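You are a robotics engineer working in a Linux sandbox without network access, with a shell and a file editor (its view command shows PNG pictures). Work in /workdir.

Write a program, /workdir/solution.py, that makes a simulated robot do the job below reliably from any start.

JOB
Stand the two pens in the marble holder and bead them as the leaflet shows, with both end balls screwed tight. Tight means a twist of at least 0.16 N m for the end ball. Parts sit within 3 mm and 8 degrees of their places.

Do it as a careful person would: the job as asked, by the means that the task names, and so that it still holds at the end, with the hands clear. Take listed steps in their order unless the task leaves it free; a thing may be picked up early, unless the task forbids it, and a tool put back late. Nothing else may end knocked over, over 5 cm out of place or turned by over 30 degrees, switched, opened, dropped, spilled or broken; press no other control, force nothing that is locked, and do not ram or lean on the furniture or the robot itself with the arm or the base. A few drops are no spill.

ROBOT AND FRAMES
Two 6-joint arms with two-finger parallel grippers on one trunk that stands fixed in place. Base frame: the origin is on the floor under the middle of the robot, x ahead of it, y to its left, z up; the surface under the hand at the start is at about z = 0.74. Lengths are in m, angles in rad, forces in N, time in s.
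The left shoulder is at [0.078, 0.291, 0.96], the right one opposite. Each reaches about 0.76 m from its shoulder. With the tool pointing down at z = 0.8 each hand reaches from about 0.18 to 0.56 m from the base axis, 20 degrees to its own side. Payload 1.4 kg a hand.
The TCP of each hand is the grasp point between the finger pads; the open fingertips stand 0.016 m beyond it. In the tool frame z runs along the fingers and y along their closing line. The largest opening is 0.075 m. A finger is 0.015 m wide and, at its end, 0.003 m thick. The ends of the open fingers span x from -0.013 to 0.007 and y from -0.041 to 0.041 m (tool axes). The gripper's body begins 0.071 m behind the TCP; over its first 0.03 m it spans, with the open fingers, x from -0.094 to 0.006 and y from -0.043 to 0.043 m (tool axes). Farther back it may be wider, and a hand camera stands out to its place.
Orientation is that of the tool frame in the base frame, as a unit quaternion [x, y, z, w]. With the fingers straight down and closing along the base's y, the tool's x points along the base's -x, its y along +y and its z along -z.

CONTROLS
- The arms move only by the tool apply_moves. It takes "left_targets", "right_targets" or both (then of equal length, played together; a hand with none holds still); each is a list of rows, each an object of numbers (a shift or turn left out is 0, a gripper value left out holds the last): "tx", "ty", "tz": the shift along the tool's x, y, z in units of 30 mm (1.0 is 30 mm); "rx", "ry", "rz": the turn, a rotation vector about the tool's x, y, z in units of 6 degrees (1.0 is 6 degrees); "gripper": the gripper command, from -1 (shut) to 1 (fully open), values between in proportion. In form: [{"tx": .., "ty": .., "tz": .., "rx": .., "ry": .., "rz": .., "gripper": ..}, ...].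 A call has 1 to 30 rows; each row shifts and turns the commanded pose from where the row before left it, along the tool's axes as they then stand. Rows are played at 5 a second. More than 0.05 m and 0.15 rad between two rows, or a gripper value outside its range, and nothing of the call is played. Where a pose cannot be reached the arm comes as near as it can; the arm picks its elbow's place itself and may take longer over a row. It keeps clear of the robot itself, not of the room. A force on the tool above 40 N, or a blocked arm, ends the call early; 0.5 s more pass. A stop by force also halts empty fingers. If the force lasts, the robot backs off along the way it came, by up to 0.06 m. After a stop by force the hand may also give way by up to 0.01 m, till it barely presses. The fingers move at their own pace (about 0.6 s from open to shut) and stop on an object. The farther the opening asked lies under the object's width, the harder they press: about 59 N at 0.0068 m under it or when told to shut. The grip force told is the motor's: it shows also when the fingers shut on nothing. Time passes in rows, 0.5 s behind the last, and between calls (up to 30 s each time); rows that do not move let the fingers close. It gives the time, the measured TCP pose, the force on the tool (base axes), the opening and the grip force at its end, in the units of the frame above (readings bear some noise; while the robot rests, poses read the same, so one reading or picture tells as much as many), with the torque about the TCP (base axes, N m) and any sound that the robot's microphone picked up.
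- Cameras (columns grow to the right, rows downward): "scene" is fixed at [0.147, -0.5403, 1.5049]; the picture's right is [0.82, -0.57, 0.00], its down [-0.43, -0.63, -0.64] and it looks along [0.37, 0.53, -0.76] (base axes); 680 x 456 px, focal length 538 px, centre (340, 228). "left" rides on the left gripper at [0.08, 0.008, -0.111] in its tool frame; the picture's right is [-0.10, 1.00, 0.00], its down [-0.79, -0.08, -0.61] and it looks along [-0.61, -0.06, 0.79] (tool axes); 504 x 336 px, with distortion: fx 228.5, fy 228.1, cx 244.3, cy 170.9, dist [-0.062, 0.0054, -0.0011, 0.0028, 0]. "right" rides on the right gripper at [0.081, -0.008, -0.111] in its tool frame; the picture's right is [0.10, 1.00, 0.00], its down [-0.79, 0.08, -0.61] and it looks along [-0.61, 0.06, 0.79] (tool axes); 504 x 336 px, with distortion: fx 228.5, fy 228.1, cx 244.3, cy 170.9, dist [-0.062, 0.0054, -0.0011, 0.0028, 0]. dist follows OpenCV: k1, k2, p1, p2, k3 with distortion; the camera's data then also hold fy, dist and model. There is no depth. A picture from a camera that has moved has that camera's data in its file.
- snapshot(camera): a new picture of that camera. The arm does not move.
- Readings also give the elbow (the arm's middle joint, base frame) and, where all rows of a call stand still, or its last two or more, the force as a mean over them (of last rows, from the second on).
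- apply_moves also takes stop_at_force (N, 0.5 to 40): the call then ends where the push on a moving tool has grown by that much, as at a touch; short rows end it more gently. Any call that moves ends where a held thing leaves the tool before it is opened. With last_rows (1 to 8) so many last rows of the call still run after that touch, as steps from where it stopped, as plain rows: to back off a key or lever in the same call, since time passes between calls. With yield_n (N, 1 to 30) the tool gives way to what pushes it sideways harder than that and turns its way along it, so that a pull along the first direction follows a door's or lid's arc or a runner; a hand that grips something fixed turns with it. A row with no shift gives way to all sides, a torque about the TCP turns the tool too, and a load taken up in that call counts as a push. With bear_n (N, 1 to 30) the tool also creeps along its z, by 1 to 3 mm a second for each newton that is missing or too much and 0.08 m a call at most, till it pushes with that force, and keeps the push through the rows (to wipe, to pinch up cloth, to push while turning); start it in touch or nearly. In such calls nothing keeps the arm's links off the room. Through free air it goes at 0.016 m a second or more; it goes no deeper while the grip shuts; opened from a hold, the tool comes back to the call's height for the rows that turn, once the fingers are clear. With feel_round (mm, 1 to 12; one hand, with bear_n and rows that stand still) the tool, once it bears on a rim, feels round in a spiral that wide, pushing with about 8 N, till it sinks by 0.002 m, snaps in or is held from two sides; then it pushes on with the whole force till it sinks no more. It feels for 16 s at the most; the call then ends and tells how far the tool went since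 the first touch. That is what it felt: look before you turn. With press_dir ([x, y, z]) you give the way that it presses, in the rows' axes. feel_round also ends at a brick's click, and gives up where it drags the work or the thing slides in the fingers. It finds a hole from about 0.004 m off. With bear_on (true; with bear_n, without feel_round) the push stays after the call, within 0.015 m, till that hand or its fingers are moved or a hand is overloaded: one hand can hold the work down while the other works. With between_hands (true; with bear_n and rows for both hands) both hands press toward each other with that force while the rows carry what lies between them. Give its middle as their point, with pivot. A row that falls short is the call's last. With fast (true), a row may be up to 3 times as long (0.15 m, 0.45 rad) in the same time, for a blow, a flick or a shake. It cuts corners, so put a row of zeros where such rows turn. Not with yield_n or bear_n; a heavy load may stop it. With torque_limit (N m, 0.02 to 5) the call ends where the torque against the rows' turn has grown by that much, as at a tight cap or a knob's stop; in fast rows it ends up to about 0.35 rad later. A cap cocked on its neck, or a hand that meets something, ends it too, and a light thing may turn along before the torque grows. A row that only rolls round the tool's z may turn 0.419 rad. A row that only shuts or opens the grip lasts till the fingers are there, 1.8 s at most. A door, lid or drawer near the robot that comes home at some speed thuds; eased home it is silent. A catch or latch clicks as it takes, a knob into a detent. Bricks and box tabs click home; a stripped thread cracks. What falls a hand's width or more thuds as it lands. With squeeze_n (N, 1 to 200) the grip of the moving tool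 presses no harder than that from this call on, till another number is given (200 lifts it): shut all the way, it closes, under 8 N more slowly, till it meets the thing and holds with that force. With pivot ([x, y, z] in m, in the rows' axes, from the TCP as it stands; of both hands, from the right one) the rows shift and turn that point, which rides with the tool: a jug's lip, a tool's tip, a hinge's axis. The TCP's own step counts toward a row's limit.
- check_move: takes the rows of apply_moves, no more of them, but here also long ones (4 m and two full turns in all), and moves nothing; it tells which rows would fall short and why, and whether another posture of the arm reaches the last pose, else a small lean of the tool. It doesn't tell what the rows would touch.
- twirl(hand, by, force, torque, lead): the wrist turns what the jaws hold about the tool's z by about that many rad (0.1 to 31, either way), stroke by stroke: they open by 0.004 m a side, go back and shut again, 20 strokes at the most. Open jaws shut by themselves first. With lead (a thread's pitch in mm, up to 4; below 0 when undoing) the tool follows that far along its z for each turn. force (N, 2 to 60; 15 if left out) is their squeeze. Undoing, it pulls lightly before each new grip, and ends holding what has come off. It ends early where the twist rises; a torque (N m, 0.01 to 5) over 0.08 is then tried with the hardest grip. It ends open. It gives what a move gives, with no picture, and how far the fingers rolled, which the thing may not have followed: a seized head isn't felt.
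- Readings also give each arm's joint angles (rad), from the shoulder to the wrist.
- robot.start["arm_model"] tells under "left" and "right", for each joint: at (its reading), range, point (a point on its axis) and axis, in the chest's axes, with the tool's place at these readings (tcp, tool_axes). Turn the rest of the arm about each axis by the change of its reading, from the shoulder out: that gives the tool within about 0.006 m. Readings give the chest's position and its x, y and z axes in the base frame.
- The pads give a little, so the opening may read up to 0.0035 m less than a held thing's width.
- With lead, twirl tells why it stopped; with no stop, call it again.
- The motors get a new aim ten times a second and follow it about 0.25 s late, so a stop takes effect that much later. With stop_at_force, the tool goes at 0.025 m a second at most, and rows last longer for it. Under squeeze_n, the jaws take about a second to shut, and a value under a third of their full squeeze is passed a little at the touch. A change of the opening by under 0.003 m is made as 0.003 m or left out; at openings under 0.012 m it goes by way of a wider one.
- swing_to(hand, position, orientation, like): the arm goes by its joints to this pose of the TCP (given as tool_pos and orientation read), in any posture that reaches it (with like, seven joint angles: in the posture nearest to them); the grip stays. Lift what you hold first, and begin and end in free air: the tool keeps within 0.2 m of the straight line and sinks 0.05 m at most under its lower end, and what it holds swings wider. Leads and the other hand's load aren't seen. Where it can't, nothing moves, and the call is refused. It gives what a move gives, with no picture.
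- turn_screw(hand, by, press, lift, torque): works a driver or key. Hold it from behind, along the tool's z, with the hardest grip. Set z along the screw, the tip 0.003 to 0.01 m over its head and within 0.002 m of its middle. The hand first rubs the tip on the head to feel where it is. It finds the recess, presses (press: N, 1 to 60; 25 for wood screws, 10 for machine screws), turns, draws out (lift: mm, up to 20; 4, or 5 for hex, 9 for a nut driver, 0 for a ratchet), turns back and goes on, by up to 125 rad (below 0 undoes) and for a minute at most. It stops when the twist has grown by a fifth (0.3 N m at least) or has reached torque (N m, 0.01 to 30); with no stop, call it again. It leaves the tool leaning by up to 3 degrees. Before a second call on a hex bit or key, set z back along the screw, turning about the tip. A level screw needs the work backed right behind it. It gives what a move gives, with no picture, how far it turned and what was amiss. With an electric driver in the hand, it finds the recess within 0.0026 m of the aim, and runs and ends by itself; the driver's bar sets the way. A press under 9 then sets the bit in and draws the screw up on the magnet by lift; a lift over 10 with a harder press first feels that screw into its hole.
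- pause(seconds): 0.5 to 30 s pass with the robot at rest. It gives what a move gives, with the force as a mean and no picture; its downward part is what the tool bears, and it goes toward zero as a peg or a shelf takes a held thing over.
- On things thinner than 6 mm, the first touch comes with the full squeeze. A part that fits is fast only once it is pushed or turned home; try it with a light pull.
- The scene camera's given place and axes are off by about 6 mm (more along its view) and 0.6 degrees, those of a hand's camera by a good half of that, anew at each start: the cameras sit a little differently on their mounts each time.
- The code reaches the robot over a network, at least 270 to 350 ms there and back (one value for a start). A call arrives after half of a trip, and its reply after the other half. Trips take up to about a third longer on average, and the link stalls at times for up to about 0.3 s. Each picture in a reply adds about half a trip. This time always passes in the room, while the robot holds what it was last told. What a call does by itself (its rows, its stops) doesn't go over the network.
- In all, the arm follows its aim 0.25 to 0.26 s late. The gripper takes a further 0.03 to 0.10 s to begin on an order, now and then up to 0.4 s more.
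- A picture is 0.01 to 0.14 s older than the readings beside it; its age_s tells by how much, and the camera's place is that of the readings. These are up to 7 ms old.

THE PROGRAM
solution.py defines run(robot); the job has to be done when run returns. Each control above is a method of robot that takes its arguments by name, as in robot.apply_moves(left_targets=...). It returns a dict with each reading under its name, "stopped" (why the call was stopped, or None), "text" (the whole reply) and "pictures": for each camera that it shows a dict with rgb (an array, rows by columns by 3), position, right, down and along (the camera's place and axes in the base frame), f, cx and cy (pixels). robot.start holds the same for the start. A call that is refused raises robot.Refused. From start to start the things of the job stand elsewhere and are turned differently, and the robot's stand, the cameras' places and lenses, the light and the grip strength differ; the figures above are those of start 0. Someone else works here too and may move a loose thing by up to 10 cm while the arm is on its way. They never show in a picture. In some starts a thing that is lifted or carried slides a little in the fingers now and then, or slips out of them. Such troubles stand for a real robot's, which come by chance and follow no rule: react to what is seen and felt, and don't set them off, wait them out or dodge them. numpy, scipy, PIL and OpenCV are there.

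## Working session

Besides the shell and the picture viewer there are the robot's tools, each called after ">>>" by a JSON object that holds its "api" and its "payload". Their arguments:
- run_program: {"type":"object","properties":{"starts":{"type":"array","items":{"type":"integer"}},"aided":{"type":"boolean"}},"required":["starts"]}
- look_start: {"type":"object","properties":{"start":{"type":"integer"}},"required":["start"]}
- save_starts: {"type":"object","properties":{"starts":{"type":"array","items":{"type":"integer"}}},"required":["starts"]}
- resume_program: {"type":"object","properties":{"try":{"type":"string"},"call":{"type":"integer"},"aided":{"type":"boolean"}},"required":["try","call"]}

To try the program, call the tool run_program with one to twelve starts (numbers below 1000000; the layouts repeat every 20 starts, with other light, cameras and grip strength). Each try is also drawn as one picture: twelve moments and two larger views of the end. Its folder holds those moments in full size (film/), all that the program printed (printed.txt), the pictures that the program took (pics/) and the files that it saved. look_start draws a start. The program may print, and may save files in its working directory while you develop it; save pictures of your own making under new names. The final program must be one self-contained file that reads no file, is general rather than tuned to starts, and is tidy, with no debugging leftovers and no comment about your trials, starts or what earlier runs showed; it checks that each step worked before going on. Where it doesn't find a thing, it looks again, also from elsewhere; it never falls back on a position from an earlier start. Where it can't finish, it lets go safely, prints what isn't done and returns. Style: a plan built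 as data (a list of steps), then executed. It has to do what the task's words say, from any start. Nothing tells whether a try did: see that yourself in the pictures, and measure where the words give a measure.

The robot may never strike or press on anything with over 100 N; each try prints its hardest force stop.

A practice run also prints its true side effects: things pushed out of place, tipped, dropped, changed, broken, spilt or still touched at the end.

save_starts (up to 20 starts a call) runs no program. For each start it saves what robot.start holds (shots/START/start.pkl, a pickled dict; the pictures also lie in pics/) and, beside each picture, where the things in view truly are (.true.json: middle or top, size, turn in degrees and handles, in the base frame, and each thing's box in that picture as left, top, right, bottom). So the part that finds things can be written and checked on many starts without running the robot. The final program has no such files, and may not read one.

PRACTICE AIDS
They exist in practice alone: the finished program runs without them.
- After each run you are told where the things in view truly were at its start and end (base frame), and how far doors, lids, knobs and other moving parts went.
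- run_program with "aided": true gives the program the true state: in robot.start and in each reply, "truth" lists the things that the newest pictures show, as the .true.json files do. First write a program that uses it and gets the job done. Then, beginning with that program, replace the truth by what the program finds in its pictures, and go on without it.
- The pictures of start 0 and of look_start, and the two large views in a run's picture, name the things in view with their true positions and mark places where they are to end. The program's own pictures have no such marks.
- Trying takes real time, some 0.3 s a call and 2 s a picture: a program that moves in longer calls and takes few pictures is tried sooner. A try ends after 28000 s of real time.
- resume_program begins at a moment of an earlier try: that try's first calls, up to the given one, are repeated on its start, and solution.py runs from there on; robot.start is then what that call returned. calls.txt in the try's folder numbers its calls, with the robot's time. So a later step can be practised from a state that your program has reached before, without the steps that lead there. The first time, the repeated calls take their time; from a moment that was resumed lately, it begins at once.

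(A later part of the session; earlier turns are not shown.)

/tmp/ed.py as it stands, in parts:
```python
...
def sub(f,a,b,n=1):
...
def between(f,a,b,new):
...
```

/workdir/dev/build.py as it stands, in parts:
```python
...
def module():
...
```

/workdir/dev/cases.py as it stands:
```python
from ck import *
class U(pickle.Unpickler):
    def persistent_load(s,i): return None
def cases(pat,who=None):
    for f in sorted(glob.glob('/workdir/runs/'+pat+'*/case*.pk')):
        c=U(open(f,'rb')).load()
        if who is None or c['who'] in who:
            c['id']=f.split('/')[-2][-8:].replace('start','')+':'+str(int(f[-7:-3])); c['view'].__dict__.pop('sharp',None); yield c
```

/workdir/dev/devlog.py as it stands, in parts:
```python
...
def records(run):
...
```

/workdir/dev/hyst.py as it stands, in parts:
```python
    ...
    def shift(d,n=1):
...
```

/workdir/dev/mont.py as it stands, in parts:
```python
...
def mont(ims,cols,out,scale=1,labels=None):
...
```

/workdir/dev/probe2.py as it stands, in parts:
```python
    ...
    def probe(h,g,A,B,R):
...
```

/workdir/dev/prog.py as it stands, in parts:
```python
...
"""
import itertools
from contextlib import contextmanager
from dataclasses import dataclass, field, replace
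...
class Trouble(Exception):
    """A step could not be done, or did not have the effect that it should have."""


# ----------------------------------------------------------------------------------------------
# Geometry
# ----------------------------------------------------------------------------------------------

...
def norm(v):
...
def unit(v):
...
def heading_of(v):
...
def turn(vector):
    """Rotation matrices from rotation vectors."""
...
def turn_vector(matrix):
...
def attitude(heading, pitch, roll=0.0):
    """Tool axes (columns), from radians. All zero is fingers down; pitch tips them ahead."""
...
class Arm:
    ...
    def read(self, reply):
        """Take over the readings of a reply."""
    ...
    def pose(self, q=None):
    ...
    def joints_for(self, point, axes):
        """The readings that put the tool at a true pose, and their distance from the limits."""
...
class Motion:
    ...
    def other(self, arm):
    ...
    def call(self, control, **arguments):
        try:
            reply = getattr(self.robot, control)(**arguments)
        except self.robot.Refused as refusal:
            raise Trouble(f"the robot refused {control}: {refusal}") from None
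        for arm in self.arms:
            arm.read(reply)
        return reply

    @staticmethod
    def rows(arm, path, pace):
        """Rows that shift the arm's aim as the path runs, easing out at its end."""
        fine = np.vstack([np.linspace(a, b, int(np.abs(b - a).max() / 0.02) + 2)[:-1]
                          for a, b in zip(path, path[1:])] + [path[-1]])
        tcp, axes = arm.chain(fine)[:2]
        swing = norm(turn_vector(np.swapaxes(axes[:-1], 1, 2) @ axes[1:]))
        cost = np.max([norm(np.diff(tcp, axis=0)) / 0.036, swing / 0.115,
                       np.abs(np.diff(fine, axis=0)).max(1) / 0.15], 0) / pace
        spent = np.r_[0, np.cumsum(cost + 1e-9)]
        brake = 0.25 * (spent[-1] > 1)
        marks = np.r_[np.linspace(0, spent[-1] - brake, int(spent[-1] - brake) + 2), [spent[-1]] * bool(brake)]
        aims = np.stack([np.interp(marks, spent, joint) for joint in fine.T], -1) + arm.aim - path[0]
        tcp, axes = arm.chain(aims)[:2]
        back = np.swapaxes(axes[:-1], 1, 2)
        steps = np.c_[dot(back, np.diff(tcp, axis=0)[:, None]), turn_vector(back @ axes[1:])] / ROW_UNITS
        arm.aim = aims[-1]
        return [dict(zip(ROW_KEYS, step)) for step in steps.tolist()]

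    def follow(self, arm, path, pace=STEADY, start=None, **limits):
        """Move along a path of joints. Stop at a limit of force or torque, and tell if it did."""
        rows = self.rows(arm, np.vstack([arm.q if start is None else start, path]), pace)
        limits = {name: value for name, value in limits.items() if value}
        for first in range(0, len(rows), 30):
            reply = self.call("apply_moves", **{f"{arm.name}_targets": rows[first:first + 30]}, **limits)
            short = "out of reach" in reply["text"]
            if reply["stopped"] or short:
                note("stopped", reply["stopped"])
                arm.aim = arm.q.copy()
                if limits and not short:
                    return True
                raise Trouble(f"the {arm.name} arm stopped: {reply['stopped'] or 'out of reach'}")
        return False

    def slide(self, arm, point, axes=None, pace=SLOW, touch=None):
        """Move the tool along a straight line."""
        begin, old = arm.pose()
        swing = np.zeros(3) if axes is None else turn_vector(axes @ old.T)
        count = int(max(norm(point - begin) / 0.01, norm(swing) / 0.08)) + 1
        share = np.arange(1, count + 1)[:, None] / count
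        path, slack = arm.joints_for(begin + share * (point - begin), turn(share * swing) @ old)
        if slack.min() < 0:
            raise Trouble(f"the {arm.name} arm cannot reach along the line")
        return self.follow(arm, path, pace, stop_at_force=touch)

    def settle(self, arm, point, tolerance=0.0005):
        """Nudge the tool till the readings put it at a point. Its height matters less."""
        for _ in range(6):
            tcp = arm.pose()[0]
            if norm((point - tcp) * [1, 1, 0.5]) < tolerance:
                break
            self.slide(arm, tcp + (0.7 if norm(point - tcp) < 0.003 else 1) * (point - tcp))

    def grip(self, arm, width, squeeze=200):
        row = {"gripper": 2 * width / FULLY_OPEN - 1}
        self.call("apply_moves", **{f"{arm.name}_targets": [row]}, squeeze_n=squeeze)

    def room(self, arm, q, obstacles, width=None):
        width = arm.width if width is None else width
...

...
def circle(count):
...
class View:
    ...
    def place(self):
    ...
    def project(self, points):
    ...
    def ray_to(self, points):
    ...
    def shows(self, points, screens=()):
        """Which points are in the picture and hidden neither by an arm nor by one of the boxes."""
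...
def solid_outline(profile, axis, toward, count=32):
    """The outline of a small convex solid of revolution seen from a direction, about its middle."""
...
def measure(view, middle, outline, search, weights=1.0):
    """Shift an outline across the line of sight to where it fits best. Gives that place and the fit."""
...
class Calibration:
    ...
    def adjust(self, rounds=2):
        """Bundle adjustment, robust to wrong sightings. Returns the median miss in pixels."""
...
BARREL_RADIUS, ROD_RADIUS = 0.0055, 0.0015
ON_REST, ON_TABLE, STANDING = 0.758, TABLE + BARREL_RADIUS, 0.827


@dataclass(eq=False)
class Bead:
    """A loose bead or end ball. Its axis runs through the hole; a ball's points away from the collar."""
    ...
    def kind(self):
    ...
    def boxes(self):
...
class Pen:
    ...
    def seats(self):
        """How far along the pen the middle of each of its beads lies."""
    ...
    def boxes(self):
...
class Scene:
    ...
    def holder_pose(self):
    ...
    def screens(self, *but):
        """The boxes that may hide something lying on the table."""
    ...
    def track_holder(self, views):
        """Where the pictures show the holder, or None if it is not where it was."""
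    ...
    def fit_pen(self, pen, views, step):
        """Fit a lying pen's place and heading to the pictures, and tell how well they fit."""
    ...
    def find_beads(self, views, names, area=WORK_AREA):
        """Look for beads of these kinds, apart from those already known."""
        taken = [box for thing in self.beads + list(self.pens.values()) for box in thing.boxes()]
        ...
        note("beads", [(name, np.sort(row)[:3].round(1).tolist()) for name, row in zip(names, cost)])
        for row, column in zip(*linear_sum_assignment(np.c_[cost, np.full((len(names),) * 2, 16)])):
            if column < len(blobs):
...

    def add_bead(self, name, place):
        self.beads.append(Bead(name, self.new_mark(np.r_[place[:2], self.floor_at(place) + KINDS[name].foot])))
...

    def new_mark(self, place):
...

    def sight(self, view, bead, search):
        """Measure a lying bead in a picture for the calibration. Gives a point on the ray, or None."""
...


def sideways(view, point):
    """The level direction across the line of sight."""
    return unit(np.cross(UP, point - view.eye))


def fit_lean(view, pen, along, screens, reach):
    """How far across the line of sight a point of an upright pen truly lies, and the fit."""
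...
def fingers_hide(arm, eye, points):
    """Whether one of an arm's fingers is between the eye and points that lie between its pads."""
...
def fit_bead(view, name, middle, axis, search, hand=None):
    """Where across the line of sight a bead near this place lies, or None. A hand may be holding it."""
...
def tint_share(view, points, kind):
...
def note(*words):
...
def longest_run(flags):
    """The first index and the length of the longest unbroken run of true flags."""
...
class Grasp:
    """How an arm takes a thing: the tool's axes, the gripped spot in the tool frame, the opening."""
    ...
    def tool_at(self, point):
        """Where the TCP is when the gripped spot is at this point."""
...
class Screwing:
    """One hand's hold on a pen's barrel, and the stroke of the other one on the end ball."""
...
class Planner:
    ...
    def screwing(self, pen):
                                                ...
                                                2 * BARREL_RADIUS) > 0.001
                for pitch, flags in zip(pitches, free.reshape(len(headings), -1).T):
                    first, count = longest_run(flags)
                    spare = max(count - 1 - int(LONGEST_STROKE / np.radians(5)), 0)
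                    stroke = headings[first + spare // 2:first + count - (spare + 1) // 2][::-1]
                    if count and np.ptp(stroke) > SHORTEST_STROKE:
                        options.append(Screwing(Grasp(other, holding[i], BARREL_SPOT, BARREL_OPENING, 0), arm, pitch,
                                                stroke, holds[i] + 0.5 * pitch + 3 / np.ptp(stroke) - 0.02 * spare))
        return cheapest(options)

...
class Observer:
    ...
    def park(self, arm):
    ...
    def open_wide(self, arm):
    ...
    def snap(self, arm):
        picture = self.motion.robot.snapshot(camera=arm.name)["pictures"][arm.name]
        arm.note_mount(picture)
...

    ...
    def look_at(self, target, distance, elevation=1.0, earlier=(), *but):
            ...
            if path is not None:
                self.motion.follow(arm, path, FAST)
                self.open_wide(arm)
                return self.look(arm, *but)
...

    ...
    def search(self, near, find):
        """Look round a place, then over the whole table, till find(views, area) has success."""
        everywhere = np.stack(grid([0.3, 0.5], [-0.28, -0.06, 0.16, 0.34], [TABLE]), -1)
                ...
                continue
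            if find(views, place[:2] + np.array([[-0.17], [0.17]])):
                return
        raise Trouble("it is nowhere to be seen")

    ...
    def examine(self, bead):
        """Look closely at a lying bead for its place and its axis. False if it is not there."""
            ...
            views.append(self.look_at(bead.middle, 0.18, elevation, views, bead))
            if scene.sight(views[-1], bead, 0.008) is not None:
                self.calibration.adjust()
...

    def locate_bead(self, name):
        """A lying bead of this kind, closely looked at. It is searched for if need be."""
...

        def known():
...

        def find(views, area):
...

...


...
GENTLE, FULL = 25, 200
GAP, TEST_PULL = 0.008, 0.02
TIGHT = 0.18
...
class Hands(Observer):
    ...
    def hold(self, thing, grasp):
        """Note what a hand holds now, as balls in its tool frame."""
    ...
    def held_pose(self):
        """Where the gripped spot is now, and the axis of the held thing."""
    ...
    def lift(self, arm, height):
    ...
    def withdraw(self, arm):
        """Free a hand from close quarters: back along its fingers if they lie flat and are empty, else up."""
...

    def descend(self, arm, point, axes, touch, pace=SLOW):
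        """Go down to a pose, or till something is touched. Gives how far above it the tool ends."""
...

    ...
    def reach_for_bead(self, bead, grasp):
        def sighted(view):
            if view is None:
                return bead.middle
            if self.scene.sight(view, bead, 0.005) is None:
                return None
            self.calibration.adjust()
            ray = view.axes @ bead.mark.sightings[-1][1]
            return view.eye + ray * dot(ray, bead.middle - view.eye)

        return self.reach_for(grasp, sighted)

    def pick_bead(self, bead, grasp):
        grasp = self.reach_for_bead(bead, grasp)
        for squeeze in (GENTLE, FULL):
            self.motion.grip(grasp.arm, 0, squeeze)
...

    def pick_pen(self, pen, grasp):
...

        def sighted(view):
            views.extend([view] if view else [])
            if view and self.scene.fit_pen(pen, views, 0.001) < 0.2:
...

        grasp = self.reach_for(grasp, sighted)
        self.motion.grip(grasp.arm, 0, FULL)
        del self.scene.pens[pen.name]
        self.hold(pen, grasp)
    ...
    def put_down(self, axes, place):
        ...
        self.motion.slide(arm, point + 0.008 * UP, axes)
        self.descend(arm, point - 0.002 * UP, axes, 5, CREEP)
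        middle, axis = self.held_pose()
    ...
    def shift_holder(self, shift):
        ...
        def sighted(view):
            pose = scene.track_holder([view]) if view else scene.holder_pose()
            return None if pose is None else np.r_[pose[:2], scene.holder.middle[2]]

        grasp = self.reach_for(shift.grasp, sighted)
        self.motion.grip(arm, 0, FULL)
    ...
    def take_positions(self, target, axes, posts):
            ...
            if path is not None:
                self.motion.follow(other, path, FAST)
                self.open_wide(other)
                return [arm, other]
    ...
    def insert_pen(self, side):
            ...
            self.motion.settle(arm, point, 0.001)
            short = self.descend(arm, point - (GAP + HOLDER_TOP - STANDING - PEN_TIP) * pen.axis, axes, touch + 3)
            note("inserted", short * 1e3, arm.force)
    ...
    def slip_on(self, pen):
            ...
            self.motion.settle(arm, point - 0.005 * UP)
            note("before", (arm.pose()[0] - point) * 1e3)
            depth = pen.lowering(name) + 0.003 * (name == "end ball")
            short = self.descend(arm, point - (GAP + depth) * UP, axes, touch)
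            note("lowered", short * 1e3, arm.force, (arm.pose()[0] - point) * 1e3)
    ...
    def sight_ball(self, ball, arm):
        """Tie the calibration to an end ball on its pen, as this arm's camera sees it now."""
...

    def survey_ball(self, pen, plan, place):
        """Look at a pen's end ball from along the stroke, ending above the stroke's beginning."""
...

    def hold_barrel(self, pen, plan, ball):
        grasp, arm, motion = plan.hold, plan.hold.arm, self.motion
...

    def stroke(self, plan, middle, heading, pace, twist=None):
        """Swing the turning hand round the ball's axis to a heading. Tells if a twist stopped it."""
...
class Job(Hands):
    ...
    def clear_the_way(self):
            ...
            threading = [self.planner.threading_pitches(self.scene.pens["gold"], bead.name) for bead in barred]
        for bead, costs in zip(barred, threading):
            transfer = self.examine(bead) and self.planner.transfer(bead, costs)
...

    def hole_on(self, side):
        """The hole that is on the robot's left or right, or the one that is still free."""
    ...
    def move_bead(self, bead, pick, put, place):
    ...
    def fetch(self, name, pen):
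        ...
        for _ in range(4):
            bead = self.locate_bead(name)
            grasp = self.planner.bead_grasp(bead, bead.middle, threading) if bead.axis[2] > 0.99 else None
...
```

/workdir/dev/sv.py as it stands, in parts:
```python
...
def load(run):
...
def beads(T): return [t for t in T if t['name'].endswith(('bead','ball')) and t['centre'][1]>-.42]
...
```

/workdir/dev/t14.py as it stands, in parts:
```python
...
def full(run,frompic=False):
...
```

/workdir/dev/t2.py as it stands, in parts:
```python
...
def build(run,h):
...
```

```bash
cd /workdir/dev; cat > t52.py <<'E'
from cases import *
"overlays of held-bead and rod fits: t52.py pattern call,call.."
prog.note=lambda *a:None
want=[int(x) for x in sys.argv[2].split(',')]; ims=[]; lab=[]
for c in cases(sys.argv[1],('line_up',)):
    if int(c['id'].split(':')[1]) not in want: continue
    J,v=c['job'],c['view']; name=J.held.name; arm=J.grasp.arm; pen=J.scene.pens[c['step'][0]]; m0,ax=J.held_pose()
    m=prog.fit_bead(v,name,m0,ax,.004,arm); held=Box(m0,(0,0,0),radius=.8*KINDS[name].foot)
    sh,fit=fit_lean(v,pen,ROD_END,J.scene.screens(pen)+[held],.007); side=sideways(v,m0)
    Z=6; W=70; H=84; c0=v.project(m0-.008*UP); o=np.round(c0-[W/2,H/2]).astype(int)
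    im=cv2.resize((255*(v.rgb[o[1]:o[1]+H,o[0]:o[0]+W,::-1]/255)**.6).astype(np.uint8),None,fx=Z,fy=Z,interpolation=cv2.INTER_CUBIC)
    P=lambda p:np.round((v.project(p)-o+.5)*Z-.5).astype(int)
    if m is not None:
        pts,_=solid_outline(KINDS[name].profile,ax,unit(v.eye-m0)); hid=fingers_hide(arm,v.eye,m0+pts)
        for p,h in zip(P(m+pts),hid): cv2.circle(im,tuple(map(int,p)),2,(0,0,255) if h else (0,255,0),-1)
        cv2.drawMarker(im,tuple(map(int,P(m))),(0,255,0),0,10)
    cv2.drawMarker(im,tuple(map(int,P(m0))),(255,255,0),1,10)
    cv2.drawMarker(im,tuple(map(int,P(pen.at(ROD_END)+sh*side))),(255,0,255),0,12)
    ims.append(np.ascontiguousarray(im[::-1,::-1])); lab.append('%s %s d%.2f'%(c['id'],'own' if v.arm is arm else 'obs',norm(v.eye-m0))+('' if m is None else ' %.1f'%(1e3*(dot(pen.at(ROD_END)-m,side)+sh))))
mont(ims,4,'/workdir/tmp/a.png',.85,lab)
E
sed -n '/^5[0-9][0-9] \|^6[0-9][0-9] \|^7[0-4][0-9] /p' ../runs/045_start118/notes.txt | grep -v "tints\|rod \|track\|before" | sed -n '/orange hexagon 3/,$p' | cut -c1-100 | awk 'NR<24 || NR>70' | head -70
```

```text
581 959 STEP thread purple orange hexagon 3
587 973 examined orange hexagon [0.438 -0.196 0.758] [0 0 1] 0.119 2
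600 991 picked orange hexagon right [0.1 0 12.8] 18
600 991 watched 0.249 0.0682 70.3 4
606 1006 bead orange hexagon right 1 0.699 0.344 [-0.2 0.8 1.2]
606 1006 bead orange hexagon left 0.562 0.636 1 [-0.627 -0.456 0.574]
606 1006 line up [-1.7 -2.1 -1.1]
609 1008 bead orange hexagon right 1 0.707 0.344 [-0.1 0.8 1.2]
609 1008 bead orange hexagon left 0.562 0.632 1 [0.08 0.061 0]
609 1008 line up [-0.1 0.1 1.5]
611 1011 stopped stopped in row 2 (right hand): the force on the tool changed by as much as was aske
611 1011 lowered 21.4 [-0.8 -0.5 -0.3] [0.6 1.1 -7.6]
615 1014 bead orange hexagon right 1 0.695 0.344 [-0.2 0.8 1.2]
615 1014 bead orange hexagon left 0.594 0.637 1 [-0.1 -0 1.1]
615 1014 line up [0.587 0.052 0.398]
618 1018 stopped stopped in row 2 (right hand): the force on the tool changed by as much as was aske
618 1018 lowered 21.3 [-4.1 -1.8 -1.7] [-0.2 0.8 -7.7]
621 1019 bead orange hexagon right 1 0.705 0.344 [-0.2 0.8 1.2]
621 1019 bead orange hexagon left 0.562 0.63 1 [-0.945 -0.67 1.005]
621 1019 line up [0.3 1.1 0.4]
624 1024 stopped stopped in row 2 (right hand): the force on the tool changed by as much as was aske
624 1024 lowered 20.1 [-7.8 -3.6 -2.7] [1.3 2 -8.9]
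628 1026 bead orange hexagon right 1 0.696 0.344 [-0.1 0.8 1.2]
736 1173 bead orange hexagon left 0.625 0.62 0.95 [-0.5 -2.5 -2.8]
736 1173 line up [0.622 0.125 -0.204]
739 1177 stopped stopped in row 2 (right hand): the force on the tool changed by as much as was aske
739 1177 lowered 21.9 [-4 -2.2 -0.5] [1.2 0.1 -7.1]
743 1179 bead orange hexagon right 1 0.706 0.344 [-0.069 0.559 0.645]
743 1179 bead orange hexagon left 0.625 0.636 0.947 [-0.5 -2.2 -2.3]
743 1179 line up [-0.319 -0.564 -0.394]
747 1185 stopped stopped in row 3 (right hand): the force on the tool changed by as much as was aske
747 1185 lowered 21.8 [3.1 0.8 0.9] [0.7 0.6 -7.2]
```

```bash
cd /workdir/dev; python3 t52.py 045_start118 605,606,608,609,735,736,742,743
```

```text
(no output)
```

View /workdir/tmp/a.png

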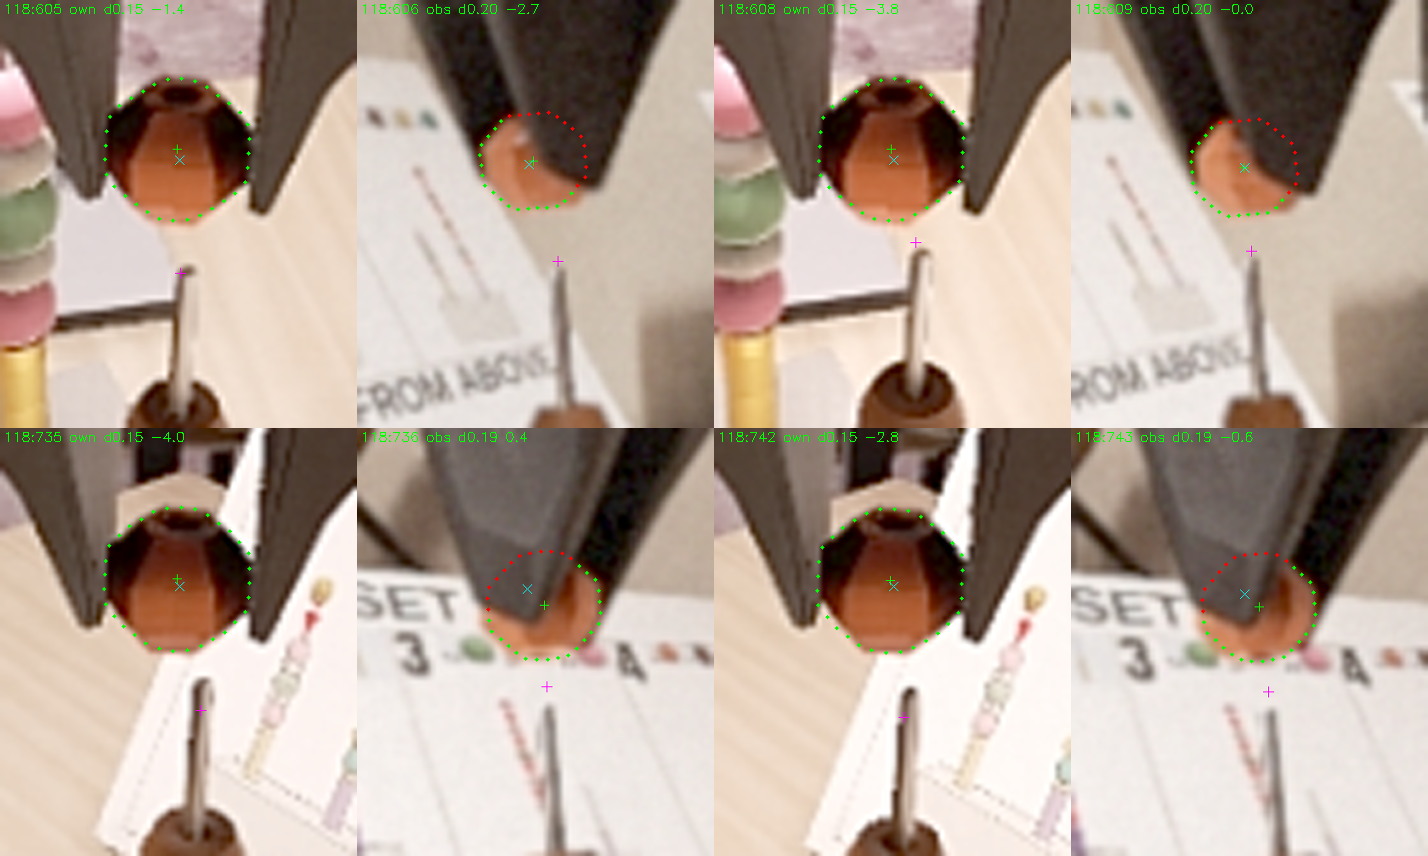

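```bash
cd /workdir/dev; cat > tries.py <<'E'
import sys,glob
for f in sorted(glob.glob('/workdir/runs/'+sys.argv[1]+'*/notes.txt')):
    out=[]
    for l in open(f):
        if ' STEP ' in l: w=l.split('STEP ')[1].split(); out.append([w[0][:2] if w[0]!='thread' else w[2][:2],0,0])
        if ' lowered ' in l or ' inserted ' in l: out[-1][1]+=1
        if ' picked ' in l: out[-1][2]+=1
    print(f.split('/')[-2],' '.join('%s%d%s'%(a,b,'+'*(c-1)) for a,b,c in out if b or c))
E
python3 tries.py 045; sed -n '/stand gold/,/thread gold/p' ../runs/045_start105/notes.txt | cut -c1-110 | sed -n '12,75p'
```

```text
045_start100 st1 st1 pi4 wh5 gr2 wh1 pi1 te2 ye1 br1 or3 en2 en5
045_start101 st1
045_start105 st4 st4 pi0 pi1 wh1 gr1 wh4+ pi0 pi1 te1+ ye1 br6+ or1+ en1
045_start106 st1 st1 pi2 wh2 gr3 wh2 pi1 te1 ye2 br1 or1 en1 en4
045_start111 st1 st1 pi2 wh2 gr1 wh1 pi1 te1 ye6 br3 or0+ or6 en1 en2
045_start118 st1 st1 pi3 wh0 wh3 gr2 wh1 pi3 te2 ye3 br1 or9 or4
91 200 watched 0.502 7.95e-12 -20.3 4
95 212 held pen [-0.017 0.001 1] 0.476
97 215 track [-0.4 -3.9 -23.9] 0.402
97 215 pen right -1.38 0.554
97 215 line up [-0.193 0.698 0.74]
98 217 stopped stopped in row 4 (left hand): the force on the tool changed by as much as was asked; the comman
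98 217 inserted 34.5 [-0.8 4.3 0]
104 223 track [-0.3 -3.9 -18.2] 0.4
104 223 pen right -0.542 0.546
104 223 line up [0.195 -0.595 -0.334]
105 226 stopped stopped in row 3 (left hand): the force on the tool changed by as much as was asked; the comma
105 226 inserted 45 [0.6 -0.1 -1.4]
109 229 track [-0.3 -3.7 -17.8] 0.4
109 229 pen right -0.674 0.566
109 229 line up [0.4 -0.3 -1.5]
113 235 stopped stopped in row 4 (left hand): the force on the tool changed by as much as was asked; the comma
113 235 inserted 32.4 [-1.5 3.2 0.5]
117 239 track [-0.1 -3.8 -23.6] 0.403
117 239 pen right -1.05 0.542
117 239 line up [-0.711 -0.17 -0.173]
119 244 inserted 3.46 [1.1 -1.2 1]
122 247 confirm right [1]
122 247 CHECKPOINT 4 cpu 38
122 247 STEP stand purple -1
128 261 purple 0.394 0.262 0.363 1.66
128 261 purple 0.553 0.366 0.363 -1.59
128 261 purple 0.39 0.273 0.446 1.65
128 261 purple 0.44 0.32 0.446 -1.58
139 277 picked purple left [-0.8 0 4.8] 2.1
139 277 watched 0.573 0 -70.4 4
142 286 held pen [-0.005 -0.014 1] 0.444
146 290 track [-0.8 -0.8 -14.4] 0.41
146 290 pen right 0.475 0.623
146 290 line up [-0.2 -0.4 -1.8]
148 294 stopped stopped in row 2 (left hand): the force on the tool changed by as much as was asked; the comma
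148 294 inserted 50.2 [4.4 -4.5 -1.1]
154 299 track [-0.8 -1 -17.6] 0.407
154 299 pen right -0.154 0.627
154 299 line up [-0.648 0.984 0.249]
158 304 stopped stopped in row 3 (left hand): the force on the tool changed by as much as was asked; the comma
158 304 inserted 50.5 [3 -3.6 -1]
163 309 track [-0.7 -1.1 -20.3] 0.411
163 309 pen right -0.139 0.625
163 309 line up [0.4 -0.1 1.1]
165 313 stopped stopped in row 4 (left hand): the force on the tool changed by as much as was asked; the comma
165 313 inserted 36.6 [-2.8 4.1 0.5]
169 316 track [-0.7 -1.2 -18.1] 0.412
169 316 pen right 0.0648 0.626
169 316 line up [-0.392 0.298 0.064]
171 322 stopped stopped in row 8 (left hand): the force on the tool changed by as much as was asked; the comma
171 322 inserted 4.63 [1.8 -3.1 -1.2]
174 326 confirm right [1]
174 326 CHECKPOINT 5 cpu 39
174 326 STEP thread gold pink round 0
```

```bash
cd /workdir/dev; python3 t45.py 045_start105 216 225 right | cut -c1-150;  python3 t45.py 045_start105 216 225 left | cut -c1-150; python3 t30.py 045_start105 220 225 | cut -c1-200; python3 t30.py 045_start111 523 528 | cut -c1-200; python3 t45.py 045_start111 523 528 right | cut -c1-150; grep -n "^2[0-2][0-9] " ../runs/045_start105/notes.txt | cut -c1-120; python3 pics.py a.png 2 1.2 045_start105:218,219,220,221,222 045_start111:522,523,524,525
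```

```text
lim [-2.58 -1.54  0.03 -1.54  0.03 -2.06] [3.02 2.06 3.05 1.54 3.11 2.06]
217 - [-0.48 -0.38  1.88  1.13  1.41 -0.34] 0.405 [ 281.5 -402.1 1051.1] 74.9  []
218 25 [ 0.94  1.27  0.6   0.38  1.59 -0.  ] 0.562 [464.2 252.  839.4] 74.9  []
219 1 [0.94 1.27 0.6  0.38 1.59 0.  ] 0.562 [463.7 252.2 838.9] 27.0  []
220 1 [ 0.94  1.28  0.6   0.37  1.59 -0.  ] 0.565 [466.4 250.3 835.6] 27.0  []
222 6 [0.94 1.32 0.66 0.27 1.59 0.  ] 0.626 [466.7 248.8 796. ] 27.0  []
224 4 [0.94 1.35 0.65 0.26 1.59 0.  ] 0.617 [466.6 249.2 784.8] 27.0 stopped in row 3 (right hand): []
lim [-2.58 -1.54  0.03 -1.54  0.03 -2.06] [3.02 2.06 3.05 1.54 3.11 2.06]
217 21 [-0.51 -0.41  1.94  1.08  1.41 -0.2 ] 0.456 [ 280.6  401.8 1044.9] 74.9  []
218 - [-0.51 -0.41  1.93  1.08  1.41 -0.2 ] 0.454 [ 280.7  402.  1044.8] 74.9  []
219 - [-0.51 -0.41  1.93  1.08  1.41 -0.2 ] 0.454 [ 280.7  402.  1044.8] 74.9  []
220 - [-0.51 -0.41  1.93  1.08  1.41 -0.2 ] 0.454 [ 280.7  402.  1044.8] 74.9  []
222 - [-0.51 -0.41  1.93  1.08  1.41 -0.2 ] 0.454 [ 280.7  402.  1044.8] 74.9  []
224 - [-0.51 -0.41  1.93  1.08  1.41 -0.2 ] 0.454 [ 280.8  401.9 1044.9] 74.9 stopped in row 3 (right hand): []
220 apply_moves  1 {} 434.4 None [[-1.6, -0.8, -0.5], [-3.5, -5.6, 1.0]]
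221 snapshot right 0 {'camera': 'right'} None None [[0], [0]]
222 apply_moves  6 {} 437.1 None [[-0.7, 0.7, -0.3], [-0.2, -0.6, 0.9]]
223 snapshot right 0 {'camera': 'right'} None None [[0], [0]]
224 apply_moves  4 {'stop_at_force': 12} 439.2 stopped in row 3 (right hand): the force on the tool changed by as much as was asked; the commanded pose now lies on the row's line, as far along as the 
225 pause  0 {'seconds': 0.5} 440.6 None [[-0.1, -0.2, 0.2], [4.2, 5.0, -0.7]]
523 apply_moves  1 {} 872.7 None [[1.6, 0.9, 0.3], [-4.7, -2.3, 0.8]]
524 snapshot right 0 {'camera': 'right'} None None [[0], [0]]
525 apply_moves  6 {} 875.2 None [[0.0, -1.3, -0.2], [3.4, 2.0, -0.3]]
526 snapshot right 0 {'camera': 'right'} None None [[0], [0]]
527 apply_moves  4 {'stop_at_force': 12} 877.6 stopped in row 4 (right hand): the force on the tool changed by as much as was asked; the commanded pose now lies on the row's line, as far along as the 
528 pause  0 {'seconds': 0.5} 878.9 None [[-1.9, -1.0, -0.3], [-2.0, -0.4, -0.4]]
lim [-2.58 -1.54  0.03 -1.54  0.03 -2.06] [3.02 2.06 3.05 1.54 3.11 2.06]
523 1 [0.36 0.92 1.16 0.51 1.63 0.07] 1.031 [ 588.4 -106.8  823.8] 28.3  []
525 6 [0.36 0.97 1.23 0.38 1.62 0.07] 1.087 [ 587.3 -108.7  784.6] 28.3  []
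527 4 [0.36 0.99 1.25 0.34 1.62 0.07] 1.065 [ 586.4 -108.8  770.1] 28.3 stopped in row 4 (right hand): []
98:200 391 stopped stopped in row 2 (right hand): the force on the tool changed by as much as was asked; the commanded p
99:216 420 examined pink round [0.463 0.253 0.758] [0 0 1] 0.146 2
100:224 439 stopped stopped in row 3 (right hand): the force on the tool changed by as much as was asked; the commanded 
101:224 439 PRINT Trouble: the fingers met something on the way down.
102:224 439 STEP thread gold pink round 0
103:229 449 track [1.1 1.1 -3.6] 0.499
```

View /workdir/tmp/a.png

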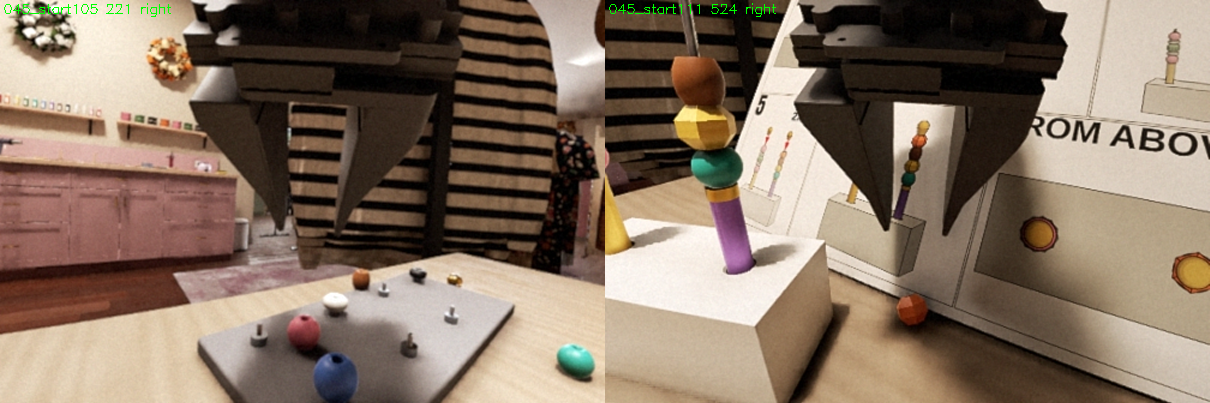

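```bash
cd /workdir/dev; python3 - <<'E'
import pickle
D=pickle.load(open('/workdir/runs/026_start6/probe.pkl','rb'))
seen=set()
for d in D:
    k=d['t'][:25]
    if k not in seen and len(seen)<4: seen.add(k); print(repr(d['t'][:420]))
E
python3 - <<'E'
import sys; sys.path.insert(0,'/workdir/dev')
from devlog import records
for i,(n,k,r) in enumerate(records('045_start111')):
    if i in(978,): print(r['text'][:700])
E
```

```text
"left hand would fall short: row 27, 28, 29, 30 (row 27: the arm would meet the robot's body; short by 0.009 m and 0.0 rad; no clear posture reaches the last pose from here; it does with the tool turned by [-0.105, 0.506, -0.017] rad about the base axes)"
'every row is in reach'
"right hand would fall short: row 16, 17, 18, 19, 20, 21, 22, 23, 24, 25, 26, 27, 28, 29, 30 (row 16: the arm would meet the robot's body; short by 0.009 m and 0.0 rad; no clear posture reaches the last pose from here)"
clock: 1768.9
left_tool_pos: [0.5267, -0.046, 0.822]
left_orientation: [0.135, 0.785, -0.117, 0.593]
left_wrist_force: [0.2, 0.5, 0.9]
left_wrist_torque: [0.05, 0.03, 0.04]
left_gripper_width: 0.0101
left_grasp_force: 50.5
left_joint angles: [0.726, 0.853, 0.0, 1.894, -0.887, 1.92, 0.126]
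left_elbow: [0.2241, 0.1541, 1.133]
right_tool_pos: [0.5255, -0.0432, 0.9655]
right_orientation: [0.15, 0.947, -0.031, 0.283]
right_wrist_force: [-8.9, -5.9, -2.9]
right_wrist_torque: [0.05, 0.05, 0.03]
right_gripper_width: 0.0272
right_grasp_force: 0.0
right_joint angles: [0.578, 0.855, 0.0, 0.7, 1.176, 1.991, 0.803]
right_elbow: [0.244, -0.1799, 1.1329]
right hand out of reach, approached as far as the ar
```

```bash
cd /workdir/dev; python3 - <<'E'
from ed import *
# ---- core
sub('p1','from contextlib import contextmanager','from contextlib import contextmanager, suppress')
sub('p1','import itertools\n','')
sub('p1','''    """A step could not be done, or did not have the effect that it should have."""
''','''    """A step could not be done, or did not have the effect that it should have."""


class OutOfReach(Trouble):
    """An arm fell short of a pose."""
''')
sub('p1','''        for arm in self.arms:
            arm.read(reply)
        return reply
''','''        for arm in self.arms if control not in ("snapshot", "check_move") else ():
            arm.read(reply)
        return reply
''')
sub('p1','''        """Rows that shift the arm's aim as the path runs, easing out at its end."""''','''        """Rows that shift the arm's aim as the path runs, easing out at its end, and the last aim."""''')
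sub('p1','''        arm.aim = aims[-1]
        return [dict(zip(ROW_KEYS, step)) for step in steps.tolist()]
''','''        return [dict(zip(ROW_KEYS, step)) for step in steps.tolist()], aims[-1]

    def can_follow(self, arm, path):
        """Ask the robot if it can follow a short path of joints."""
        rows = self.rows(arm, np.vstack([arm.q, path]), FAST)[0]
        return "fall short" not in self.call("check_move", **{f"{arm.name}_targets": rows[:30]})["text"]
''')
sub('p1','''        rows = self.rows(arm, np.vstack([arm.q if start is None else start, path]), pace)''','''        rows, arm.aim = self.rows(arm, np.vstack([arm.q if start is None else start, path]), pace)''')
between('p1','''                if limits and not short:''','''        return False

    def slide''','''                if short:
                    raise OutOfReach(f"the {arm.name} arm falls short")
                if not limits:
                    raise Trouble(f"the {arm.name} arm {reply['stopped']}")
                return True
''')
sub('p1','''        if slack.min() < 0:
            raise Trouble(f"the {arm.name} arm cannot reach along the line")''','''        if slack.min() < -0.05:
            raise OutOfReach(f"the {arm.name} arm cannot reach along the line")''')
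# ---- scene
between('p4','''    def sight(self, view, bead, search):''','''

def sideways''','''    def outline_in_sight(self, view, bead):
        """A lying bead's outline and which of its points a picture shows, or None if it shows too few."""
        toward, distance = unit(view.eye - bead.middle), norm(view.eye - bead.middle)
        if toward[2] < 0.1 or distance > 0.55 or not view.shows(bead.middle):
            return None
        outline = solid_outline(bead.kind.profile, bead.axis, toward)
        screens = self.screens() + [other.boxes()[0] for other in self.beads
                                    if other is not bead and norm(other.middle - bead.middle) < 0.06
                                    and norm(view.eye - other.middle) < distance]
        seen = view.shows(bead.middle + 1.15 * outline[0], screens)
        return (outline, seen) if seen.mean() > 0.7 else None

    def sight(self, view, bead, search):
        """Measure a lying bead in a picture for the calibration. Tells if it was made out."""
        outline, seen = self.outline_in_sight(view, bead) or (None, None)
        if not outline:
            return False
        found, fit = measure(view, bead.middle, outline, search, seen / seen.mean())
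        if fit < 0.25 or tint_share(view, found + 0.6 * outline[0][seen], bead.kind) < 0.5:
            return False
        bead.mark.sightings.append((view, view.ray_to(found), 0.4))
        return True
''')
sub('p4','''        """Look for beads of these kinds, apart from those already known."""''','''        """Look for beads of these kinds, apart from those already known. Gives the new ones."""''')
between('p4','''        for row, column in zip(*linear_sum_assignment''','''    def add_bead''','''        found = [self.add_bead(names[row], places[column])
                 for row, column in zip(*linear_sum_assignment(np.c_[cost, np.full((len(names),) * 2, 16)]))
                 if column < len(blobs)]
        for bead in found:
            for view in views:
                self.sight(view, bead, 0.006)
        return found

''')
# ---- planner
sub('p5','''                for pitch, flags in zip(pitches, free.reshape(len(headings), -1).T):
                    first, count = longest_run(flags)
                    spare = max(count - 1 - int(LONGEST_STROKE / np.radians(5)), 0)
                    stroke = headings[first + spare // 2:first + count - (spare + 1) // 2][::-1]
                    if count and np.ptp(stroke) > SHORTEST_STROKE:
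                        options.append(Screwing(Grasp(other, holding[i], BARREL_SPOT, BARREL_OPENING, 0), arm, pitch,
                                                stroke, holds[i] + 0.5 * pitch + 3 / np.ptp(stroke) - 0.02 * spare))
''','''                hold = Grasp(other, holding[i], BARREL_SPOT, BARREL_OPENING, holds[i])
                for k, pitch in enumerate(pitches):
                    first, count = longest_run(free[k::len(pitches)])
                    spare = max(count - 1 - int(LONGEST_STROKE / np.radians(5)), 0)
                    run = slice(first + spare // 2, first + count - (spare + 1) // 2)
                    if count and np.ptp(headings[run]) > SHORTEST_STROKE:
                        cost = (hold.cost + 0.5 * pitch + 3 / np.ptp(headings[run]) - 0.02 * spare
                                + turns[k::len(pitches)][run].mean())
                        options.append(Screwing(hold, arm, pitch, headings[run][::-1], cost))
''')
# ---- look
sub('p6','''self.motion.robot.snapshot(camera=arm.name)''','''self.motion.call("snapshot", camera=arm.name)''')
sub('p6','''                self.motion.follow(arm, path, FAST)
                self.open_wide(arm)''','''                with suppress(OutOfReach):
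                    self.motion.follow(arm, path, FAST)
                self.open_wide(arm)''')
sub('p6','''        """Look round a place, then over the whole table, till find(views, area) has success."""''','''        """Look round a place, then over the whole table, till find(views, area) has a result to give."""''')
sub('p6','''            if find(views, place[:2] + np.array([[-0.17], [0.17]])):
                return
''','''            found = find(views, place[:2] + np.array([[-0.17], [0.17]]))
            if found:
                return found
''')
sub('p6','''            if scene.sight(views[-1], bead, 0.008) is not None:''','''            if scene.sight(views[-1], bead, 0.008):''')
between('p6','''    def locate_bead(self, name):''',None,'''    def locate_bead(self, name, wanted_at):
        """The lying bead of this kind nearest to a place, closely looked at. It is searched for if need be."""
        scene = self.scene
        bead = min((bead for bead in scene.beads if bead.name == name),
                   key=lambda bead: norm(bead.middle - wanted_at), default=None)
        if bead:
            if self.examine(bead):
                return bead
            scene.beads.remove(bead)
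            self.last_seen = bead.middle
        scene.decoys = []
        for _ in range(4):
            bead, = self.search(self.last_seen, lambda views, area: scene.find_beads(views, [name], area))
            if self.examine(bead):
                return bead
            scene.beads.remove(bead)
            scene.decoys += bead.boxes()
        raise Trouble(f"the {name} cannot be made out")
''')
# ---- hands
between('p7','''    def descend(self''','''    def pick_bead''','''    def descend(self, arm, point, axes, touch, pace=SLOW, within=np.inf):
        """Go down to a pose, or till something is touched. Gives how far above it the tool ends.

        The joints' friction can feign a touch, so within a height it goes on as long as it gains ground.
        """
        short = (arm.pose()[0] - point)[2]
        while True:
            stopped = self.motion.slide(arm, point, axes, pace, touch)
            before, short = short, (arm.pose()[0] - point)[2]
            if not stopped or not 0.002 < short < min(before - 0.001, within):
                return short

    def reach_for(self, grasp, point, sighted):
        """Bring the open hand round a spot of a lying thing. sighted(view) gives the spot anew, or None."""
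        arm, motion = grasp.arm, self.motion
        self.park(motion.other(arm))
        self.go(arm, arm.joints_for(grasp.tool_at(point) + HOVER * UP, grasp.axes)[0])
        motion.grip(arm, grasp.opening)
        for height in (HOVER, NEAR):
            motion.slide(arm, grasp.tool_at(point) + height * UP, grasp.axes, touch=20)
            found = sighted(self.snap(arm))
            point = point if found is None else found
        motion.settle(arm, grasp.tool_at(point) + NEAR * UP, 0.001)
        if self.descend(arm, grasp.tool_at(point), grasp.axes, 12) > 0.003:
            raise Trouble("the fingers met something on the way down")
        motion.settle(arm, grasp.tool_at(point), 0.0008)
        tcp, axes = arm.pose()
        self.origin = axes, point
        return replace(grasp, axes=axes, spot=(point - tcp) @ axes * [1, 0, 1])

''')
sub('p7','''        grasp = self.reach_for_bead(bead, grasp)
''','''        def sighted(view):
            if not self.scene.outline_in_sight(view, bead):
                return None
            if not self.scene.sight(view, bead, 0.005):
                raise Trouble(f"the {bead.name} is no longer where it was")
            self.calibration.adjust()
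            ray = view.axes @ bead.mark.sightings[-1][1]
            return view.eye + ray * dot(ray, bead.middle - view.eye)

        grasp = self.reach_for(grasp, bead.middle, sighted)
''')
between('p7','''            views.extend([view] if view else [])''','''        self.motion.grip(grasp.arm, 0, FULL)
        del self''','''            views.append(view)
            fit = self.scene.fit_pen(pen, views, 0.001)
            note("pen fit", fit)
            if fit < 0.2 and view.shows(pen.middle, self.scene.screens()):
                raise Trouble(f"the {pen.name} pen is no longer where it was")
            return pen.at(PEN_GRIP)

        grasp = self.reach_for(grasp, pen.at(PEN_GRIP), sighted)
''')
sub('p7','''        self.descend(arm, point - 0.002 * UP, axes, 5, CREEP)''','''        self.descend(arm, point - 0.002 * UP, axes, 7, CREEP)''')
sub('p7','''            pose = scene.track_holder([view]) if view else scene.holder_pose()
''','''            pose = scene.track_holder([view])
''')
sub('p7','''self.reach_for(shift.grasp, sighted)''','''self.reach_for(shift.grasp, scene.holder.middle, sighted)''')
sub('p7','''                self.motion.follow(other, path, FAST)
''','''                with suppress(OutOfReach):
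                    self.motion.follow(other, path, FAST)
''')
sub('p7','''            short = self.descend(arm, point - (GAP + HOLDER_TOP - STANDING - PEN_TIP) * pen.axis, axes, touch + 3)''',
'''            short = self.descend(arm, point - (GAP + HOLE_DEPTH) * pen.axis, axes, touch + 3, within=HOLE_DEPTH - 0.004)''')
sub('p4','''ON_REST, ON_TABLE, STANDING = 0.758, TABLE + BARREL_RADIUS, 0.827
''','''ON_REST, ON_TABLE, STANDING = 0.758, TABLE + BARREL_RADIUS, 0.827
HOLE_DEPTH = HOLDER_TOP - STANDING - PEN_TIP
''')
sub('p7','''            note("before", (arm.pose()[0] - point) * 1e3)
''','''            note("before", (arm.pose()[0] - point) * 1e3, np.cross(axes[:, 1], UP))
''')
sub('p7','''            short = self.descend(arm, point - (GAP + depth) * UP, axes, touch)''','''            short = self.descend(arm, point - (GAP + depth) * UP, axes, touch, within=depth - 0.004)''')
between('p7','''    def survey_ball''','''    def hold_barrel''','''    def hover(self, plan, middle, heading):
        axes = attitude(heading, plan.pitch)
        with suppress(OutOfReach):
            self.go(plan.turner, plan.turner.joints_for(middle - axes @ BALL_SPOT + OVER_BALL * UP, axes)[0])

    def survey_ball(self, pen, plan, place):
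        """Look at a pen's end ball from along the stroke, ending above the stroke's beginning."""
        ball, seen = Bead("end ball", self.scene.new_mark(place)), 0
        for heading in plan.headings[[-1, len(plan.headings) // 2, 0]]:
            self.hover(plan, ball.middle, heading)
            seen += self.sight_ball(ball, plan.turner)
        if seen < 2:
            raise Trouble(f"the {pen.name} pen's end ball is not where it was")
        note("ball at", ball.middle * 1e3, (ball.middle - place) * 1e3)
        return ball

''')
sub('p7','''GAP, TEST_PULL = 0.008, 0.02''','''GAP, TEST_PULL, OVER_BALL = 0.008, 0.02, 0.028''')
between('p7','''    def stroke(self''',None,'''    @staticmethod
    def arc(plan, middle, heading):
        """Joints, and their slack, that swing the turning hand round the ball's axis to a heading."""
        arm, centre = plan.turner, plan.headings.mean()
        now = centre + heading_of(arm.pose()[1][:, 1] @ turn((centre + np.pi / 2) * UP))
        axes = attitude(np.linspace(now, heading, int(abs(heading - now) / 0.08) + 2), plan.pitch)
        return arm.joints_for(middle - axes @ BALL_SPOT, axes)

    def stroke(self, plan, middle, end, pace, twist=None):
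        """Swing the turning hand to one end of the stroke. Tells if a twist stopped it."""
        path = self.arc(plan, middle, plan.headings[end])[0]
        return self.motion.follow(plan.turner, path[1:], pace, start=path[0], torque_limit=twist)

    def trim_stroke(self, plan, middle):
        """Shorten the stroke till the arm can make it beside the other one, with a little to spare."""
        self.hover(plan, middle, plan.headings.mean())
        for end, spare in ((0, 0.06), (-1, -0.06)):
            while not all(slack.min() > 0.01 and self.motion.can_follow(plan.turner, path) for path, slack in (
                    self.arc(plan, middle + rise * UP, plan.headings[end] + spare) for rise in (-0.004, OVER_BALL))):
                plan.headings = np.delete(plan.headings, end)
                note("trimmed", end, len(plan.headings))
                if len(plan.headings) < 5:
                    raise Trouble(f"the {plan.turner.name} hand has no room to turn")

    def screw_down(self, pen, plan):
        """Hold a pen's barrel and turn its end ball, stroke by stroke, till it is tight."""
        arm, motion = plan.turner, self.motion
        self.park(plan.hold.arm)
        ball = self.survey_ball(pen, plan, pen.at(pen.seats()[-1]))
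        self.park(arm)
        self.hold_barrel(pen, plan, ball)
        motion.grip(arm, BALL_OPENING)
        self.trim_stroke(plan, ball.middle)
        top = self.survey_ball(pen, plan, ball.middle).middle
        axes = attitude(plan.headings[0], plan.pitch)
        self.descend(arm, top - axes @ BALL_SPOT, axes, 12)
        stops, seat, enough = 0, pen.seats()[-1], max(pen.turns, THREAD_TURNS) + 2
        while stops < 3:
            middle = top - (seat - pen.seats()[-1]) * UP
            motion.settle(arm, middle - arm.pose()[1] @ BALL_SPOT, 0.0008)
            motion.grip(arm, 0, FULL)
            if abs(arm.width - KINDS["end ball"].width + 0.001) > 0.003:
                raise Trouble(f"the {arm.name} hand missed the {pen.name} pen's end ball")
            begun = arm.pose()[1]
            stops = stops + 1 if self.stroke(plan, middle, -1, STEADY, TIGHT) else 0
            pen.turns += norm(turn_vector(arm.pose()[1] @ begun.T)) / (2 * np.pi)
            note("stroke", pen.turns, stops, arm.width * 1e3, arm.squeeze, arm.force, arm.torque[2], plan.hold.arm.width * 1e3)
            motion.grip(arm, BALL_OPENING)
            if pen.turns > enough:
                raise Trouble(f"the {pen.name} pen's end ball does not get tight")
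            self.stroke(plan, middle, 0, FAST)
        if pen.turns < THREAD_TURNS - 1:
            raise Trouble(f"the {pen.name} pen's end ball sticks before it is home")
        self.lift(arm, 0.03)
        self.withdraw(plan.hold.arm)
''')
# ---- job
between('p8','''        for bead, costs in zip(barred, threading):''','''    def hole_on''','''        for barred_bead, costs in zip(barred, threading):
            bead = self.locate_bead(barred_bead.name, barred_bead.middle)
            transfer = self.planner.transfer(bead, costs)
            note("barred", bead.name, bool(transfer))
            if transfer:
                self.move_bead(bead, *transfer)

''')
sub('p8','''self.locate_bead(name)''','''self.locate_bead(name, self.scene.holder.middle)''')
E
grep -n "itertools" ../src/*.py; python3 -c "import build; build.module()"; cat t23.py
```

```text
from t16 import *
for run in RUNS[int(sys.argv[1])::2]:
    O=surveyed(run); S=O.scene; P=O.planner; t0=time.time(); out=[]
    left=1 if S.holder.axes[1,0]>0 else -1
    for nm,h in(('gold',left),('purple',-left)): S.pens[nm].hole=h; S.pens[nm].beads=['pink round']*4+['end ball']; S.set_holder(S.holder_pose())
    for pen in S.pens.values():
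        s=P.screwing(pen); out.append('%s p%d %d..%d hold %d c%.1f'%(s.turner.name[0],*np.degrees([s.pitch,s.headings[0],s.headings[-1],heading_of(s.hold.axes[:,2])]),s.cost) if s else 'NONE')
    for pen in S.pens.values(): pen.beads=pen.beads[:2]
    for b in S.beads:
        if b.name in('black disc','red hexagon','blue round'): continue
        th=P.threading_pitches(S.pens['purple' if b.name.split()[0] in 'teal yellow brown orange' else 'gold'],b.name)
        if not P.bead_grasp(b,b.middle,th):
            t=P.transfer(b,th)
            out.append(b.name+(' T%s%.1f'%(t[0].arm.name[0],t[0].cost) if t else ' STUCK'))
    print(run[-2:],len(S.beads),' | '.join(out),'t%.1f'%(time.time()-t0))
```

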